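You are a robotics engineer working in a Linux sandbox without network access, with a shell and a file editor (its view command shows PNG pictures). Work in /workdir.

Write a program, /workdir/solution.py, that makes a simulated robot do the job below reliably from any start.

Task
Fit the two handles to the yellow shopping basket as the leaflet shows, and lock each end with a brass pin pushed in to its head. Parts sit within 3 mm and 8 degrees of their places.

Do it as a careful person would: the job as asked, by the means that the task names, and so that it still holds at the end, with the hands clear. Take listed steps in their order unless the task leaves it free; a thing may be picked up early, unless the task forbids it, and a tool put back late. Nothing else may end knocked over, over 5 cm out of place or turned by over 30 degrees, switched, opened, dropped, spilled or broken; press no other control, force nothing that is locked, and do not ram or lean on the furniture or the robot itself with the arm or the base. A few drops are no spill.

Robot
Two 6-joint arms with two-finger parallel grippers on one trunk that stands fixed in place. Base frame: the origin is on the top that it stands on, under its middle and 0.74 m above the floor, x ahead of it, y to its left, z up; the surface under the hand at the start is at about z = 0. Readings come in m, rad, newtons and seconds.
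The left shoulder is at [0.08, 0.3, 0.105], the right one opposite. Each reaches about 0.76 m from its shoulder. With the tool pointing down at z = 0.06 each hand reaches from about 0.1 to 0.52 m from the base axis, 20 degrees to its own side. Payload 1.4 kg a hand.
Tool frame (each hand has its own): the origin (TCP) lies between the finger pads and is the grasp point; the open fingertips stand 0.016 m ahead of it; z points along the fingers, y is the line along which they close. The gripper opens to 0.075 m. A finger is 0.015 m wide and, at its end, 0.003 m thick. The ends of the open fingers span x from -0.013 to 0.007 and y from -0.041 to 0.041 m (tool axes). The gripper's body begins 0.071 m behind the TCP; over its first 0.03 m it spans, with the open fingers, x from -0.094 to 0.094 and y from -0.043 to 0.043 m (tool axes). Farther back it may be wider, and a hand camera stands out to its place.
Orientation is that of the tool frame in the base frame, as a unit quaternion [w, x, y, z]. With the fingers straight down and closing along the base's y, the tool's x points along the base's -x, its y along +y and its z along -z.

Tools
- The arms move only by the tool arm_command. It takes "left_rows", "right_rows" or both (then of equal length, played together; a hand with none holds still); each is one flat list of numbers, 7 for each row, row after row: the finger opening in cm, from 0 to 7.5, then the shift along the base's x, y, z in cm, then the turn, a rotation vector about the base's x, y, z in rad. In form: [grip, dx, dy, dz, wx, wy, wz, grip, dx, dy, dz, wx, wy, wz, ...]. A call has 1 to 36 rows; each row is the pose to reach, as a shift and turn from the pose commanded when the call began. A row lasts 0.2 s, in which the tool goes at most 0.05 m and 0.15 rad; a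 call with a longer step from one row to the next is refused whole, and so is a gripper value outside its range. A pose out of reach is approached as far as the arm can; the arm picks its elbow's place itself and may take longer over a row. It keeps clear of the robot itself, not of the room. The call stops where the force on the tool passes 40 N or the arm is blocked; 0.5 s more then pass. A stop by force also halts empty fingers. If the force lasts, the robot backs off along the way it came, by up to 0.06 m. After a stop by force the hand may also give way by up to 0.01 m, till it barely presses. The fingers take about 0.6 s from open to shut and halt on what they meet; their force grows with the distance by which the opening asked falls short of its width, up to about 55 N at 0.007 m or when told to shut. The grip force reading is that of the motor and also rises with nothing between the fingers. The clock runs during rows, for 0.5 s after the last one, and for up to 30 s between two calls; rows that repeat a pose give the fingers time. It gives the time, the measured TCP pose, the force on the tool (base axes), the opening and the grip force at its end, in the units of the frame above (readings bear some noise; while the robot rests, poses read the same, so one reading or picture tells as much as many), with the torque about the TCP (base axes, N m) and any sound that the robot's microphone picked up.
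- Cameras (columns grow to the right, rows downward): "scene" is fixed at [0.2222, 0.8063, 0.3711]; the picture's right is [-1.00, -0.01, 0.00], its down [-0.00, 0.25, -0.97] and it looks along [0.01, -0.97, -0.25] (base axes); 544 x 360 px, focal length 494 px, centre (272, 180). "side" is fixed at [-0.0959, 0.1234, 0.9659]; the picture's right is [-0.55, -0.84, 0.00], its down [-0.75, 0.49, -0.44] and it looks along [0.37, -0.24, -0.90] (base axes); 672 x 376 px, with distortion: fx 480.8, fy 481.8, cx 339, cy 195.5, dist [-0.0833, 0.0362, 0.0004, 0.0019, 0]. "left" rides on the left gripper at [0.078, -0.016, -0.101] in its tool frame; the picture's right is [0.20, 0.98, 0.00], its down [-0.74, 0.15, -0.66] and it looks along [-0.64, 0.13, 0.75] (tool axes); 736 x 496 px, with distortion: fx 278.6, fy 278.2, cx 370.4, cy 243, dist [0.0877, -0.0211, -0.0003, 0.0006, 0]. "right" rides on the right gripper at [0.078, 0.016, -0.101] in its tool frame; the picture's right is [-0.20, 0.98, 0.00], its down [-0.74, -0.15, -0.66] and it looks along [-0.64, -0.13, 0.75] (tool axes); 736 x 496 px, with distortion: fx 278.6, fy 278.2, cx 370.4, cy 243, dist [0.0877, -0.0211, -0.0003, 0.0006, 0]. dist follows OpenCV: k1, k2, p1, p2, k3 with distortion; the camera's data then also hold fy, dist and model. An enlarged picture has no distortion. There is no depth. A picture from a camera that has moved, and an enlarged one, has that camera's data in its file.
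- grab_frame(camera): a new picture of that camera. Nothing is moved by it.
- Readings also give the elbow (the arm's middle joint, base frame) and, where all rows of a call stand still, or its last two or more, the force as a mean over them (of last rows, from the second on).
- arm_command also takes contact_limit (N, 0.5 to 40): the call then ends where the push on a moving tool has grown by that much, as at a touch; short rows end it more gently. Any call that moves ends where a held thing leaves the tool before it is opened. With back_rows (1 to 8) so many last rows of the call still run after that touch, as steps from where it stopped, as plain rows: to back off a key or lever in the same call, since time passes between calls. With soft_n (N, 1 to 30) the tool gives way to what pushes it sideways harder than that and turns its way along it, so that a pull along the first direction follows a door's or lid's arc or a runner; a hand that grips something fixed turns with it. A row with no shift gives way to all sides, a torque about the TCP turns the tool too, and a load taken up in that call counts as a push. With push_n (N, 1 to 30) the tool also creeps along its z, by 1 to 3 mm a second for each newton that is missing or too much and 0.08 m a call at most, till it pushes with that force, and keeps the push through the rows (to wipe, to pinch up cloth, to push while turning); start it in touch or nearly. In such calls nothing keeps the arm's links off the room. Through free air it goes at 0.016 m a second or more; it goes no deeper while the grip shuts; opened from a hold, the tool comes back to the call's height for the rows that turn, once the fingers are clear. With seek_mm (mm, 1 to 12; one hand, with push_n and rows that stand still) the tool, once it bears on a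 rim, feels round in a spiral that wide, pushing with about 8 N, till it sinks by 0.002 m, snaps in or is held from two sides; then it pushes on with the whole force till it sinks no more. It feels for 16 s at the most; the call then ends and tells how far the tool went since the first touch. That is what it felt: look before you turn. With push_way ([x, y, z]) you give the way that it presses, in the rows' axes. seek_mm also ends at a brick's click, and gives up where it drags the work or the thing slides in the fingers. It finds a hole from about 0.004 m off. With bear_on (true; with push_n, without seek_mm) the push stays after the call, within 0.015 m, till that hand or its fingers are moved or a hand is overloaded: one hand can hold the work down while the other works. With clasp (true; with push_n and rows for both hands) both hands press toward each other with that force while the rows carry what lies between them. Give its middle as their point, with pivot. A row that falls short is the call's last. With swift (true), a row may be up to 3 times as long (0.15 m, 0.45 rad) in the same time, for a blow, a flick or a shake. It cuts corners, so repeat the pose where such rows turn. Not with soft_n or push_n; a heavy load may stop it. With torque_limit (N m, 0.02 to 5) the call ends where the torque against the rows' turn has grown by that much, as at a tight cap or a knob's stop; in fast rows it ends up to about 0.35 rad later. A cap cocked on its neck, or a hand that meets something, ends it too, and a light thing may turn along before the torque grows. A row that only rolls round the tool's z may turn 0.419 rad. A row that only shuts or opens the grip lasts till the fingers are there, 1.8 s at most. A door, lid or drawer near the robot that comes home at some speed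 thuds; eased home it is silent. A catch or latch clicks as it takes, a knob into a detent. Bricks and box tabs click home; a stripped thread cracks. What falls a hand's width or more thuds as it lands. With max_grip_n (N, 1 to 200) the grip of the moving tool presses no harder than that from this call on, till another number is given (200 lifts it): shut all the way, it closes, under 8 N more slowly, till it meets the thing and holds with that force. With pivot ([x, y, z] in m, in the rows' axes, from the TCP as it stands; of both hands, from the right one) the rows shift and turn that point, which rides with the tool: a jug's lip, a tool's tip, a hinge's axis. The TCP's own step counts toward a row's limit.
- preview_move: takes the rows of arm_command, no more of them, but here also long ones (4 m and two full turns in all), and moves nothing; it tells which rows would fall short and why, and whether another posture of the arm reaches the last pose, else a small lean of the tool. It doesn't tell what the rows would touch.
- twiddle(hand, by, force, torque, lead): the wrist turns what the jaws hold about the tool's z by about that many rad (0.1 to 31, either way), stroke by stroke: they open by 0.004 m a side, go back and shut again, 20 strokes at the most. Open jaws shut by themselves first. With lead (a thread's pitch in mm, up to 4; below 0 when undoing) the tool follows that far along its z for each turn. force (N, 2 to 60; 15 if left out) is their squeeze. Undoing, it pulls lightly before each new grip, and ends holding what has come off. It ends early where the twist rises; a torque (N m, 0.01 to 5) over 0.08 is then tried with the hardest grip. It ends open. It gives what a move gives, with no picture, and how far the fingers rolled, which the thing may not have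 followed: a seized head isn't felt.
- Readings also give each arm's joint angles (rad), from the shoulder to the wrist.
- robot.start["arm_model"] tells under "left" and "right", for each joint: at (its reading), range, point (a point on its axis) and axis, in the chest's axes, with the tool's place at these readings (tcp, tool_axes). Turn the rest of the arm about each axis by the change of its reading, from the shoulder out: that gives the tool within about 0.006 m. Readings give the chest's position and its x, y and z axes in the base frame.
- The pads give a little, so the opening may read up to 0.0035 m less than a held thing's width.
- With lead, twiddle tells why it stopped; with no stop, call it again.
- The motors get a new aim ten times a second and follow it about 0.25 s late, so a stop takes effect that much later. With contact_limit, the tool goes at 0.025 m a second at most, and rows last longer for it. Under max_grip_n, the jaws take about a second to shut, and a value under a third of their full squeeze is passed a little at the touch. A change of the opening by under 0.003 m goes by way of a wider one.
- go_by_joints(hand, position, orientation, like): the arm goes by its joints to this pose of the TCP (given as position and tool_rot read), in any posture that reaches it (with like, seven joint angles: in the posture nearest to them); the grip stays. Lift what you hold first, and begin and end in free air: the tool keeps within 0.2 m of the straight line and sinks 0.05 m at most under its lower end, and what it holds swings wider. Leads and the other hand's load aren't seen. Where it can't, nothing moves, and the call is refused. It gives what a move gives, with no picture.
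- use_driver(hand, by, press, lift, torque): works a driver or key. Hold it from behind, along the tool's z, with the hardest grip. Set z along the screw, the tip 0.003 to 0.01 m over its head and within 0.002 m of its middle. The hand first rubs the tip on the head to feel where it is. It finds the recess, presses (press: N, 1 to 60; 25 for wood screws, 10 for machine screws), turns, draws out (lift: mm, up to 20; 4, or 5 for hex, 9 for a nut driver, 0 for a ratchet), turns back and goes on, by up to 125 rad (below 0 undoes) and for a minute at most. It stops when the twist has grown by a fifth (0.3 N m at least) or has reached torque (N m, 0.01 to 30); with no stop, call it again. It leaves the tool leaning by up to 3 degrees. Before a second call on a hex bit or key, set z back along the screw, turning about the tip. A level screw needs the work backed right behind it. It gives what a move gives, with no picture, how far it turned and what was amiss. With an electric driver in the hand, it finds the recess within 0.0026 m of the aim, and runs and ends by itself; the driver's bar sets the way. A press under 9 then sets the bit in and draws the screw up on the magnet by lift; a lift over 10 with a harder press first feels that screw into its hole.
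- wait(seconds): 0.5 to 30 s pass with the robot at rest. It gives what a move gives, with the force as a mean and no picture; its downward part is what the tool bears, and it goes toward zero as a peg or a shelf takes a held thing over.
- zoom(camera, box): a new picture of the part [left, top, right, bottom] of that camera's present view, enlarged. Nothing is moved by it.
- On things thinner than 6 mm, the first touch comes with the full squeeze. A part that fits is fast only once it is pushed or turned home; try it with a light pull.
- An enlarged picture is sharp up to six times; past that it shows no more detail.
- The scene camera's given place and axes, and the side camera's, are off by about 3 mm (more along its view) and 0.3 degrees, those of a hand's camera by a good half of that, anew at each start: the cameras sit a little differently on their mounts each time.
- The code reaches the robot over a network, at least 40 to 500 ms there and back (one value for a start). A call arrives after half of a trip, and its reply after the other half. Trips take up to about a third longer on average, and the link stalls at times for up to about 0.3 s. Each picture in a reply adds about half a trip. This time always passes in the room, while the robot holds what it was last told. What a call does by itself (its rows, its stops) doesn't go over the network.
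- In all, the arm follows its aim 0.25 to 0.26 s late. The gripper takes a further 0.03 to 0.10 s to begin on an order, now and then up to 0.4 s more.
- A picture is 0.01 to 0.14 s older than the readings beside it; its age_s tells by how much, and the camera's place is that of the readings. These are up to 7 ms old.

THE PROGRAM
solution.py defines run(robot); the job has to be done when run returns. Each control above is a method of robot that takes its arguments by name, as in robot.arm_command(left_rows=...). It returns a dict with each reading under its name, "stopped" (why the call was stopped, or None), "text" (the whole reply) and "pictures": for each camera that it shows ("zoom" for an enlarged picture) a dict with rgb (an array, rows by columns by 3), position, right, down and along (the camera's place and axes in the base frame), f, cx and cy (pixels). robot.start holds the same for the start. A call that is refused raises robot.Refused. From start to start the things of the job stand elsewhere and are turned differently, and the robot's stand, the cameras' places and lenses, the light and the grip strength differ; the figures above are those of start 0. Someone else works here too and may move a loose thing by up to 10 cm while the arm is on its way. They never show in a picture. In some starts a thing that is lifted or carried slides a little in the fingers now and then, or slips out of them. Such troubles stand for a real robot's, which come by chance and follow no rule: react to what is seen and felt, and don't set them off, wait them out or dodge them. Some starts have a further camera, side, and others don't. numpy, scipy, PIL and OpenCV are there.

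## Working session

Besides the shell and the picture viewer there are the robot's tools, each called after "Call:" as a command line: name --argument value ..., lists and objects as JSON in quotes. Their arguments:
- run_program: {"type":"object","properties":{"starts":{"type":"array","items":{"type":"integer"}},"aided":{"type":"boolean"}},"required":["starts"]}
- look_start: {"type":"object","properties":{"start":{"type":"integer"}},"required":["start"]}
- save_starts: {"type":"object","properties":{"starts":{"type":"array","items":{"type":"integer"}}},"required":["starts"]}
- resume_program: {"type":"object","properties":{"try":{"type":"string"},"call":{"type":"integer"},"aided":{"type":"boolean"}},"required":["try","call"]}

Start 0 reads:
time: 0.0
left_position: [0.3977, 0.2968, 0.1055]
left_tool_rot: [-0.01, 0.001, 1.0, -0.003]
left_contact_force: [-0.2, -0.2, -0.2]
left_ft_torque: [0.0, 0.02, 0.0]
left_finger_gap: 0.075
left_grip_force: 0.1
left_joint angles: [0.007, 0.447, 0.0, 1.356, 1.358, 1.566, 0.005]
left_elbow: [0.1962, 0.2989, 0.3457]
right_position: [0.3981, -0.2971, 0.1268]
right_tool_rot: [-0.002, -0.001, 1.0, 0.002]
right_contact_force: [-0.3, -0.4, 0.4]
right_ft_torque: [0.04, 0.01, 0.02]
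right_finger_gap: 0.075
right_grip_force: 0.0
right_joint angles: [0.007, 0.436, 0.0, 1.285, 1.424, 1.567, 0.005]
right_elbow: [0.1916, -0.3019, 0.3443]
chest position: [-0.0002, -0.0001, 0.1051]
chest axes: [[1.0, 0.0, 0.0], [0.0, 1.0, 0.0], [0.0, 0.0, 1.0]]
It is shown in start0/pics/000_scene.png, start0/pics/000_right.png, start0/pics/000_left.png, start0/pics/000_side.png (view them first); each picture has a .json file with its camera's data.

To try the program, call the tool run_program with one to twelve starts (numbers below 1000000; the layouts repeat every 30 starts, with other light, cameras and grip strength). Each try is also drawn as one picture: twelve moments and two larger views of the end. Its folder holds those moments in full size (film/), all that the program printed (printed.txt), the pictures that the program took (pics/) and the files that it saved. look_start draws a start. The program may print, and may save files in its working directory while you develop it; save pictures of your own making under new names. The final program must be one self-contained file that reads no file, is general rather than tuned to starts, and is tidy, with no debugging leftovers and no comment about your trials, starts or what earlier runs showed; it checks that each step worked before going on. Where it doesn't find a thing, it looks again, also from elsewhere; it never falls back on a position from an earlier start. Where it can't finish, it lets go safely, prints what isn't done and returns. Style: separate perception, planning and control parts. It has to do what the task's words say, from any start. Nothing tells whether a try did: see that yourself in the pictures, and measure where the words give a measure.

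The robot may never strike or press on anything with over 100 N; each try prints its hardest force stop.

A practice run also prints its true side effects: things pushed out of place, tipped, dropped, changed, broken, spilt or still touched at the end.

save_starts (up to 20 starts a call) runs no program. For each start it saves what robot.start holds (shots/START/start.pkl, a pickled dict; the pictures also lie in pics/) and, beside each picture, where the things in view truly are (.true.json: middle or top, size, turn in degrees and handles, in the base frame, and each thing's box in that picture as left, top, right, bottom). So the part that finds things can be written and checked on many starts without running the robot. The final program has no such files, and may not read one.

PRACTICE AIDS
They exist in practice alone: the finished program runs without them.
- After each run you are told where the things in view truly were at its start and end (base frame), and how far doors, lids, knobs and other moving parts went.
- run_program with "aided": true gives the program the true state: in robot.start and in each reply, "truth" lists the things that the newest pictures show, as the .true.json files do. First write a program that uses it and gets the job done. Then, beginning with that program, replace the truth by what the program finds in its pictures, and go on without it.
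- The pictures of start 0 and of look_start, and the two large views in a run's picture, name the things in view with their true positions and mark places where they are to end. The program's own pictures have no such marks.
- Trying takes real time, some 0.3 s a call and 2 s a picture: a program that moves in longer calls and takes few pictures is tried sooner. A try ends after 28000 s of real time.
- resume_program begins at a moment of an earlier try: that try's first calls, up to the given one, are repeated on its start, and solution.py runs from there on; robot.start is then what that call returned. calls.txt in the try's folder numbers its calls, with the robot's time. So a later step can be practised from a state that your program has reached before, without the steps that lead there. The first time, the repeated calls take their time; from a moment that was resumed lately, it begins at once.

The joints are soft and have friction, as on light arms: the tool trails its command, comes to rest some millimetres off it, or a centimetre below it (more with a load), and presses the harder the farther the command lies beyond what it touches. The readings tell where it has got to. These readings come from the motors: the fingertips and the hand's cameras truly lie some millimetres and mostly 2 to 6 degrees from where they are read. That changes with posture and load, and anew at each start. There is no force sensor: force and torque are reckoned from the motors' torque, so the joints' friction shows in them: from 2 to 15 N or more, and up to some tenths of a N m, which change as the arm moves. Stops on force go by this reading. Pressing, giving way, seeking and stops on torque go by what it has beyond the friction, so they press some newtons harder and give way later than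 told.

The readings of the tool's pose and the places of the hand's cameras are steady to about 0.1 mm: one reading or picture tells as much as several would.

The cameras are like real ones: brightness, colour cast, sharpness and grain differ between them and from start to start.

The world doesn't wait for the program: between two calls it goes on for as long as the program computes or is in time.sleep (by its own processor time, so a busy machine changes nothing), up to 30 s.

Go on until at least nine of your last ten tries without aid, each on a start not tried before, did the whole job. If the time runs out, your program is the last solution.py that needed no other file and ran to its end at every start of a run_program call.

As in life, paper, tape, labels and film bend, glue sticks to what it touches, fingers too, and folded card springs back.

```bash
cd /workdir; ls -laR . | head -60; cat start0/pics/*.json; nproc; free -g; python3 -c "import cv2, scipy, numpy, sys; print(cv2.__version__, scipy.__version__, numpy.__version__, sys.version)"
```

```text
.:
total 16
drwxr-xr-x  4 agent agent 4096 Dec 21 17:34 .
drwxr-xr-x 22 root  root  4096 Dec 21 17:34 ..
drwxr-xr-x  2 agent agent 4096 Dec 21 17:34 pics
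drwxr-xr-x  3 agent agent 4096 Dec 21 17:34 start0

./pics:
total 8
drwxr-xr-x 2 agent agent 4096 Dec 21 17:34 .
drwxr-xr-x 4 agent agent 4096 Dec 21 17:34 ..

./start0:
total 12
drwxr-xr-x 3 agent agent 4096 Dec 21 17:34 .
drwxr-xr-x 4 agent agent 4096 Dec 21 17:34 ..
drwxr-xr-x 2 agent agent 4096 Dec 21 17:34 pics

./start0/pics:
total 1468
drwxr-xr-x 2 agent agent   4096 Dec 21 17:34 .
drwxr-xr-x 3 agent agent   4096 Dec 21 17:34 ..
-rw-r--r-- 1 agent agent    276 Jan  1  1970 000_left.json
-rw-r--r-- 1 agent agent 436427 Jan  1  1970 000_left.png
-rw-r--r-- 1 agent agent    277 Jan  1  1970 000_right.json
-rw-r--r-- 1 agent agent 410733 Jan  1  1970 000_right.png
-rw-r--r-- 1 agent agent    195 Jan  1  1970 000_scene.json
-rw-r--r-- 1 agent agent 276385 Jan  1  1970 000_scene.png
-rw-r--r-- 1 agent agent    278 Jan  1  1970 000_side.json
-rw-r--r-- 1 agent agent 347800 Jan  1  1970 000_side.png
{"position": [0.322, 0.2815, 0.2077], "right": [-0.2011, 0.9796, 0.0005], "down": [0.7513, 0.1539, 0.6418], "along": [0.6285, 0.1294, -0.7669], "f": 278.6, "cx": 370.4, "cy": 243.0, "fy": 278.2, "dist": [0.0877, -0.0211, -0.0003, 0.0006, 0], "model": "radial", "age_s": 0.022}{"position": [0.3197, -0.282, 0.2279], "right": [0.2012, 0.9795, 0.0036], "down": [0.7402, -0.1544, 0.6544], "along": [0.6415, -0.129, -0.7561], "f": 278.6, "cx": 370.4, "cy": 243.0, "fy": 278.2, "dist": [0.0877, -0.0211, -0.0003, 0.0006, 0], "model": "radial", "age_s": 0.036}{"position": [0.2222, 0.8063, 0.3711], "right": [-1.0, -0.0079, 0.0], "down": [-0.002, 0.2483, -0.9687], "along": [0.0076, -0.9686, -0.2484], "f": 494.5, "cx": 272.0, "cy": 180.0, "age_s": 0.056}{"position": [-0.0959, 0.1234, 0.9659], "right": [-0.5462, -0.8376, 0.0], "down": [-0.7536, 0.4914, -0.4366], "along": [0.3657, -0.2385, -0.8997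], "f": 480.8, "cx": 339.0, "cy": 195.5, "fy": 481.8, "dist": [-0.0833, 0.0362, 0.0004, 0.0019, 0], "model": "radial", "age_s": 0.072}2
               total        used        free      shared  buff/cache   available
Mem:               3           0           3           0           0           3
Swap:              0           0           0
4.12.0 1.16.1 2.3.5 3.13.15 (main, Aug  5 2026, 12:25:43) [GCC 15.3.0]
```

View /workdir/start0/pics/000_scene.png

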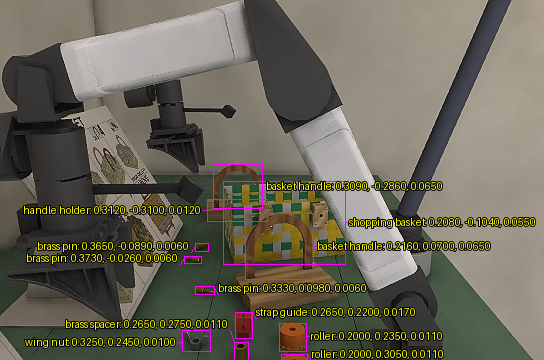

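View /workdir/start0/pics/000_side.png

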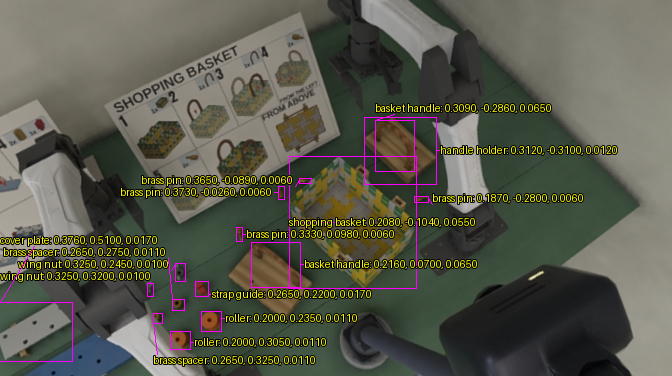

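View /workdir/start0/pics/000_left.png

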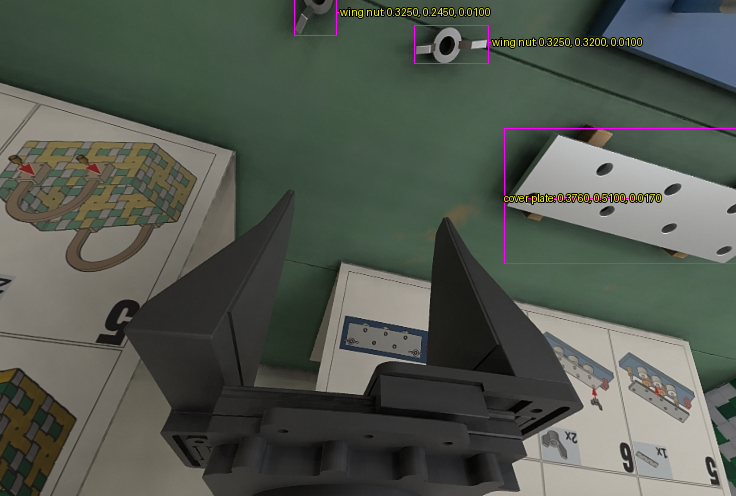

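View /workdir/start0/pics/000_right.png

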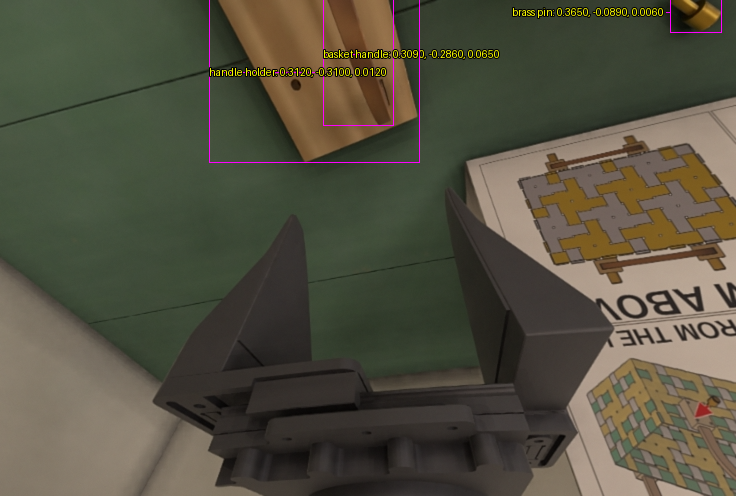

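Call:
save_starts --starts '[0,1,2,3,4,5,6,7,8,9,10,11,12,13,14,15,16,17,18,19]'

```text
shots/0: start.pkl, pics/000_scene.true.json, pics/000_right.true.json, pics/000_left.true.json, pics/000_side.true.json
shots/1: start.pkl, pics/000_scene.true.json, pics/000_right.true.json, pics/000_left.true.json, pics/000_side.true.json
shots/2: start.pkl, pics/000_scene.true.json, pics/000_right.true.json, pics/000_left.true.json, pics/000_side.true.json
shots/3: start.pkl, pics/000_scene.true.json, pics/000_right.true.json, pics/000_left.true.json, pics/000_side.true.json
shots/4: start.pkl, pics/000_scene.true.json, pics/000_right.true.json, pics/000_left.true.json, pics/000_side.true.json
shots/5: start.pkl, pics/000_scene.true.json, pics/000_right.true.json, pics/000_left.true.json, pics/000_side.true.json
shots/6: start.pkl, pics/000_scene.true.json, pics/000_right.true.json, pics/000_left.true.json
shots/7: start.pkl, pics/000_scene.true.json, pics/000_right.true.json, pics/000_left.true.json, pics/000_side.true.json
shots/8: start.pkl, pics/000_scene.true.json, pics/000_right.true.json, pics/000_left.true.json, pics/000_side.true.json
shots/9: start.pkl, pics/000_scene.true.json, pics/000_right.true.json, pics/000_left.true.json, pics/000_side.true.json
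shots/10: start.pkl, pics/000_scene.true.json, pics/000_right.true.json, pics/000_left.true.json, pics/000_side.true.json
shots/11: start.pkl, pics/000_scene.true.json, pics/000_right.true.json, pics/000_left.true.json, pics/000_side.true.json
shots/12: start.pkl, pics/000_scene.true.json, pics/000_right.true.json, pics/000_left.true.json, pics/000_side.true.json
shots/13: start.pkl, pics/000_scene.true.json, pics/000_right.true.json, pics/000_left.true.json, pics/000_side.true.json
shots/14: start.pkl, pics/000_scene.true.json, pics/000_right.true.json, pics/000_left.true.json, pics/000_side.true.json
shots/15: start.pkl, pics/000_scene.true.json, pics/000_right.true.json, pics/000_left.true.json, pics/000_side.true.json
shots/16: start.pkl, pics/000_scene.true.json, pics/000_right.true.json, pics/000_left.true.json, pics/000_side.true.json
shots/17: start.pkl, pics/000_scene.true.json, pics/000_right.true.json, pics/000_left.true.json, pics/000_side.true.json
shots/18: start.pkl, pics/000_scene.true.json, pics/000_right.true.json, pics/000_left.true.json, pics/000_side.true.json
shots/19: start.pkl, pics/000_scene.true.json, pics/000_right.true.json, pics/000_left.true.json, pics/000_side.true.json
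```

```bash
cd /workdir; ls shots shots/0 shots/0/pics; cat shots/0/pics/*.true.json
```

```text
shots:
0
1
10
11
12
13
14
15
16
17
18
19
2
3
4
5
6
7
8
9

shots/0:
pics
start.pkl

shots/0/pics:
000_left.json
000_left.png
000_left.true.json
000_right.json
000_right.png
000_right.true.json
000_scene.json
000_scene.png
000_scene.true.json
000_side.json
000_side.png
000_side.true.json
{"time_s": 0.0, "things": [{"name": "shopping basket", "centre": [0.208, -0.104, 0.055], "size": [0.179, 0.214, 0.11], "yaw": -78.0, "tilt": 0, "foot_top_z": [0.0, 0.11]}, {"name": "basket handle", "centre": [0.216, 0.07, 0.065], "size": [0.007, 0.114, 0.119], "yaw": -69.0, "tilt": 0, "foot_top_z": [0.005, 0.124]}, {"name": "brass pin", "centre": [0.333, 0.098, 0.006], "size": [0.011, 0.011, 0.031], "yaw": 71.0, "tilt": 90, "foot_top_z": [0.0, 0.011]}, {"name": "brass pin", "centre": [0.373, -0.026, 0.006], "size": [0.011, 0.011, 0.031], "yaw": -106.0, "tilt": 90, "foot_top_z": [0.0, 0.011]}, {"name": "basket handle", "centre": [0.309, -0.286, 0.065], "size": [0.007, 0.114, 0.119], "yaw": -83.0, "tilt": 0, "foot_top_z": [0.005, 0.124]}, {"name": "brass pin", "centre": [0.187, -0.28, 0.006], "size": [0.011, 0.011, 0.031], "yaw": 163.0, "tilt": 90, "foot_top_z": [0.0, 0.011]}, {"name": "brass pin", "centre": [0.365, -0.089, 0.006], "size": [0.011, 0.011, 0.031], "yaw": 143.0, "tilt": 90, "foot_top_z": [0.0, 0.011]}, {"name": "wing nut", "centre": [0.325, 0.32, 0.01], "size": [0.038, 0.015, 0.02], "yaw": -70.0, "tilt": 0, "foot_top_z": [0.0, 0.02], "box": [414, 25, 488, 63]}, {"name": "wing nut", "centre": [0.325, 0.245, 0.01], "size": [0.038, 0.015, 0.02], "yaw": -20.0, "tilt": 0, "foot_top_z": [0.0, 0.02], "box": [294, -14, 336, 35]}, {"name": "handle holder", "centre": [0.312, -0.31, 0.012],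 "size": [0.09, 0.144, 0.024], "yaw": -83.0, "tilt": 0, "foot_top_z": [0.0, 0.024]}, {"name": "brass spacer", "centre": [0.265, 0.275, 0.011], "size": [0.017, 0.016, 0.022], "yaw": -90.0, "tilt": 0, "foot_top_z": [0.0, 0.022]}, {"name": "brass spacer", "centre": [0.265, 0.325, 0.011], "size": [0.017, 0.016, 0.022], "yaw": -90.0, "tilt": 0, "foot_top_z": [0.0, 0.022]}, {"name": "strap guide", "centre": [0.265, 0.22, 0.017], "size": [0.014, 0.022, 0.033], "yaw": -90.0, "tilt": 0, "foot_top_z": [0.0, 0.033]}, {"name": "roller", "centre": [0.2, 0.305, 0.011], "size": [0.036, 0.034, 0.021], "yaw": -90.0, "tilt": 0, "foot_top_z": [0.0, 0.021]}, {"name": "roller", "centre": [0.2, 0.235, 0.011], "size": [0.036, 0.034, 0.021], "yaw": -90.0, "tilt": 0, "foot_top_z": [0.0, 0.021]}, {"name": "cover plate", "centre": [0.376, 0.51, 0.017], "size": [0.204, 0.055, 0.006], "yaw": -90.0, "tilt": 0, "foot_top_z": [0.014, 0.02], "box": [504, 128, 761, 263]}]}{"time_s": 0.0, "things": [{"name": "shopping basket", "centre": [0.208, -0.104, 0.055], "size": [0.179, 0.214, 0.11], "yaw": -78.0, "tilt": 0, "foot_top_z": [0.0, 0.11]}, {"name": "basket handle", "centre": [0.216, 0.07, 0.065], "size": [0.007, 0.114, 0.119], "yaw": -69.0, "tilt": 0, "foot_top_z": [0.005, 0.124]}, {"name": "brass pin", "centre": [0.333, 0.098, 0.006], "size": [0.011, 0.011, 0.031], "yaw": 71.0, "tilt": 90, "foot_top_z": [0.0, 0.011]}, {"name": "brass pin", "centre": [0.373, -0.026, 0.006], "size": [0.011, 0.011, 0.031], "yaw": -106.0, "tilt": 90, "foot_top_z": [0.0, 0.011]}, {"name": "basket handle", "centre": [0.309, -0.286, 0.065], "size": [0.007, 0.114, 0.119], "yaw": -83.0, "tilt": 0, "foot_top_z": [0.005, 0.124], "box": [323, -13, 393, 125]}, {"name": "brass pin", "centre": [0.187, -0.28, 0.006], "size": [0.011, 0.011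, 0.031], "yaw": 163.0, "tilt": 90, "foot_top_z": [0.0, 0.011]}, {"name": "brass pin", "centre": [0.365, -0.089, 0.006], "size": [0.011, 0.011, 0.031], "yaw": 143.0, "tilt": 90, "foot_top_z": [0.0, 0.011], "box": [670, -8, 721, 32]}, {"name": "wing nut", "centre": [0.325, 0.32, 0.01], "size": [0.038, 0.015, 0.02], "yaw": -70.0, "tilt": 0, "foot_top_z": [0.0, 0.02]}, {"name": "wing nut", "centre": [0.325, 0.245, 0.01], "size": [0.038, 0.015, 0.02], "yaw": -20.0, "tilt": 0, "foot_top_z": [0.0, 0.02]}, {"name": "handle holder", "centre": [0.312, -0.31, 0.012], "size": [0.09, 0.144, 0.024], "yaw": -83.0, "tilt": 0, "foot_top_z": [0.0, 0.024], "box": [209, -16, 419, 162]}, {"name": "brass spacer", "centre": [0.265, 0.275, 0.011], "size": [0.017, 0.016, 0.022], "yaw": -90.0, "tilt": 0, "foot_top_z": [0.0, 0.022]}, {"name": "brass spacer", "centre": [0.265, 0.325, 0.011], "size": [0.017, 0.016, 0.022], "yaw": -90.0, "tilt": 0, "foot_top_z": [0.0, 0.022]}, {"name": "strap guide", "centre": [0.265, 0.22, 0.017], "size": [0.014, 0.022, 0.033], "yaw": -90.0, "tilt": 0, "foot_top_z": [0.0, 0.033]}, {"name": "roller", "centre": [0.2, 0.305, 0.011], "size": [0.036, 0.034, 0.021], "yaw": -90.0, "tilt": 0, "foot_top_z": [0.0, 0.021]}, {"name": "roller", "centre": [0.2, 0.235, 0.011], "size": [0.036, 0.034, 0.021], "yaw": -90.0, "tilt": 0, "foot_top_z": [0.0, 0.021]}, {"name": "cover plate", "centre": [0.376, 0.51, 0.017], "size": [0.204, 0.055, 0.006], "yaw": -90.0, "tilt": 0, "foot_top_z": [0.014, 0.02]}]}{"time_s": 0.0, "things": [{"name": "shopping basket", "centre": [0.208, -0.104, 0.055], "size": [0.179, 0.214, 0.11], "yaw": -78.0, "tilt": 0, "foot_top_z": [0.0, 0.11], "box": [223, 181, 345, 264]}, {"name": "basket handle", "centre": [0.216, 0.07, 0.065], "size": [0.007, 0.114, 0.119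], "yaw": -69.0, "tilt": 0, "foot_top_z": [0.005, 0.124], "box": [245, 213, 313, 279]}, {"name": "brass pin", "centre": [0.333, 0.098, 0.006], "size": [0.011, 0.011, 0.031], "yaw": 71.0, "tilt": 90, "foot_top_z": [0.0, 0.011], "box": [195, 286, 214, 294]}, {"name": "brass pin", "centre": [0.373, -0.026, 0.006], "size": [0.011, 0.011, 0.031], "yaw": -106.0, "tilt": 90, "foot_top_z": [0.0, 0.011], "box": [184, 256, 201, 263]}, {"name": "basket handle", "centre": [0.309, -0.286, 0.065], "size": [0.007, 0.114, 0.119], "yaw": -83.0, "tilt": 0, "foot_top_z": [0.005, 0.124], "box": [213, 164, 262, 208]}, {"name": "brass pin", "centre": [0.187, -0.28, 0.006], "size": [0.011, 0.011, 0.031], "yaw": 163.0, "tilt": 90, "foot_top_z": [0.0, 0.011]}, {"name": "brass pin", "centre": [0.365, -0.089, 0.006], "size": [0.011, 0.011, 0.031], "yaw": 143.0, "tilt": 90, "foot_top_z": [0.0, 0.011], "box": [195, 243, 208, 251]}, {"name": "wing nut", "centre": [0.325, 0.32, 0.01], "size": [0.038, 0.015, 0.02], "yaw": -70.0, "tilt": 0, "foot_top_z": [0.0, 0.02]}, {"name": "wing nut", "centre": [0.325, 0.245, 0.01], "size": [0.038, 0.015, 0.02], "yaw": -20.0, "tilt": 0, "foot_top_z": [0.0, 0.02], "box": [182, 330, 210, 351]}, {"name": "handle holder", "centre": [0.312, -0.31, 0.012], "size": [0.09, 0.144, 0.024], "yaw": -83.0, "tilt": 0, "foot_top_z": [0.0, 0.024], "box": [207, 199, 267, 221]}, {"name": "brass spacer", "centre": [0.265, 0.275, 0.011], "size": [0.017, 0.016, 0.022], "yaw": -90.0, "tilt": 0, "foot_top_z": [0.0, 0.022], "box": [234, 342, 248, 360]}, {"name": "brass spacer", "centre": [0.265, 0.325, 0.011], "size": [0.017, 0.016, 0.022], "yaw": -90.0, "tilt": 0, "foot_top_z": [0.0, 0.022]}, {"name": "strap guide", "centre": [0.265, 0.22, 0.017], "size": [0.014, 0.022, 0.033], "yaw": -90.0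, "tilt": 0, "foot_top_z": [0.0, 0.033], "box": [235, 312, 252, 338]}, {"name": "roller", "centre": [0.2, 0.305, 0.011], "size": [0.036, 0.034, 0.021], "yaw": -90.0, "tilt": 0, "foot_top_z": [0.0, 0.021], "box": [281, 354, 307, 360]}, {"name": "roller", "centre": [0.2, 0.235, 0.011], "size": [0.036, 0.034, 0.021], "yaw": -90.0, "tilt": 0, "foot_top_z": [0.0, 0.021], "box": [279, 323, 306, 351]}, {"name": "cover plate", "centre": [0.376, 0.51, 0.017], "size": [0.204, 0.055, 0.006], "yaw": -90.0, "tilt": 0, "foot_top_z": [0.014, 0.02]}]}{"time_s": 0.0, "things": [{"name": "shopping basket", "centre": [0.208, -0.104, 0.055], "size": [0.179, 0.214, 0.11], "yaw": -78.0, "tilt": 0, "foot_top_z": [0.0, 0.11], "box": [289, 156, 416, 288]}, {"name": "basket handle", "centre": [0.216, 0.07, 0.065], "size": [0.007, 0.114, 0.119], "yaw": -69.0, "tilt": 0, "foot_top_z": [0.005, 0.124], "box": [251, 242, 300, 287]}, {"name": "brass pin", "centre": [0.333, 0.098, 0.006], "size": [0.011, 0.011, 0.031], "yaw": 71.0, "tilt": 90, "foot_top_z": [0.0, 0.011], "box": [236, 227, 242, 241]}, {"name": "brass pin", "centre": [0.373, -0.026, 0.006], "size": [0.011, 0.011, 0.031], "yaw": -106.0, "tilt": 90, "foot_top_z": [0.0, 0.011], "box": [278, 186, 284, 199]}, {"name": "basket handle", "centre": [0.309, -0.286, 0.065], "size": [0.007, 0.114, 0.119], "yaw": -83.0, "tilt": 0, "foot_top_z": [0.005, 0.124], "box": [375, 120, 414, 171]}, {"name": "brass pin", "centre": [0.187, -0.28, 0.006], "size": [0.011, 0.011, 0.031], "yaw": 163.0, "tilt": 90, "foot_top_z": [0.0, 0.011], "box": [414, 196, 428, 202]}, {"name": "brass pin", "centre": [0.365, -0.089, 0.006], "size": [0.011, 0.011, 0.031], "yaw": 143.0, "tilt": 90, "foot_top_z": [0.0, 0.011], "box": [299, 178, 311, 183]}, {"name": "wing nut", "centre":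 [0.325, 0.32, 0.01], "size": [0.038, 0.015, 0.02], "yaw": -70.0, "tilt": 0, "foot_top_z": [0.0, 0.02], "box": [147, 283, 153, 296]}, {"name": "wing nut", "centre": [0.325, 0.245, 0.01], "size": [0.038, 0.015, 0.02], "yaw": -20.0, "tilt": 0, "foot_top_z": [0.0, 0.02], "box": [175, 263, 185, 281]}, {"name": "handle holder", "centre": [0.312, -0.31, 0.012], "size": [0.09, 0.144, 0.024], "yaw": -83.0, "tilt": 0, "foot_top_z": [0.0, 0.024], "box": [364, 117, 436, 184]}, {"name": "brass spacer", "centre": [0.265, 0.275, 0.011], "size": [0.017, 0.016, 0.022], "yaw": -90.0, "tilt": 0, "foot_top_z": [0.0, 0.022], "box": [172, 299, 184, 310]}, {"name": "brass spacer", "centre": [0.265, 0.325, 0.011], "size": [0.017, 0.016, 0.022], "yaw": -90.0, "tilt": 0, "foot_top_z": [0.0, 0.022], "box": [153, 313, 162, 323]}, {"name": "strap guide", "centre": [0.265, 0.22, 0.017], "size": [0.014, 0.022, 0.033], "yaw": -90.0, "tilt": 0, "foot_top_z": [0.0, 0.033], "box": [195, 281, 208, 296]}, {"name": "roller", "centre": [0.2, 0.305, 0.011], "size": [0.036, 0.034, 0.021], "yaw": -90.0, "tilt": 0, "foot_top_z": [0.0, 0.021], "box": [170, 331, 190, 349]}, {"name": "roller", "centre": [0.2, 0.235, 0.011], "size": [0.036, 0.034, 0.021], "yaw": -90.0, "tilt": 0, "foot_top_z": [0.0, 0.021], "box": [201, 311, 221, 331]}, {"name": "cover plate", "centre": [0.376, 0.51, 0.017], "size": [0.204, 0.055, 0.006], "yaw": -90.0, "tilt": 0, "foot_top_z": [0.014, 0.02], "box": [-4, 302, 72, 361]}]}
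```

Call:
save_starts --starts '[20,21,22,23,24,25,26,27,28,29]'

```text
shots/20: start.pkl, pics/000_scene.true.json, pics/000_right.true.json, pics/000_left.true.json, pics/000_side.true.json
shots/21: start.pkl, pics/000_scene.true.json, pics/000_right.true.json, pics/000_left.true.json, pics/000_side.true.json
shots/22: start.pkl, pics/000_scene.true.json, pics/000_right.true.json, pics/000_left.true.json, pics/000_side.true.json
shots/23: start.pkl, pics/000_scene.true.json, pics/000_right.true.json, pics/000_left.true.json, pics/000_side.true.json
shots/24: start.pkl, pics/000_scene.true.json, pics/000_right.true.json, pics/000_left.true.json, pics/000_side.true.json
shots/25: start.pkl, pics/000_scene.true.json, pics/000_right.true.json, pics/000_left.true.json, pics/000_side.true.json
shots/26: start.pkl, pics/000_scene.true.json, pics/000_right.true.json, pics/000_left.true.json, pics/000_side.true.json
shots/27: start.pkl, pics/000_scene.true.json, pics/000_right.true.json, pics/000_left.true.json, pics/000_side.true.json
shots/28: start.pkl, pics/000_scene.true.json, pics/000_right.true.json, pics/000_left.true.json, pics/000_side.true.json
shots/29: start.pkl, pics/000_scene.true.json, pics/000_right.true.json, pics/000_left.true.json, pics/000_side.true.json
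```

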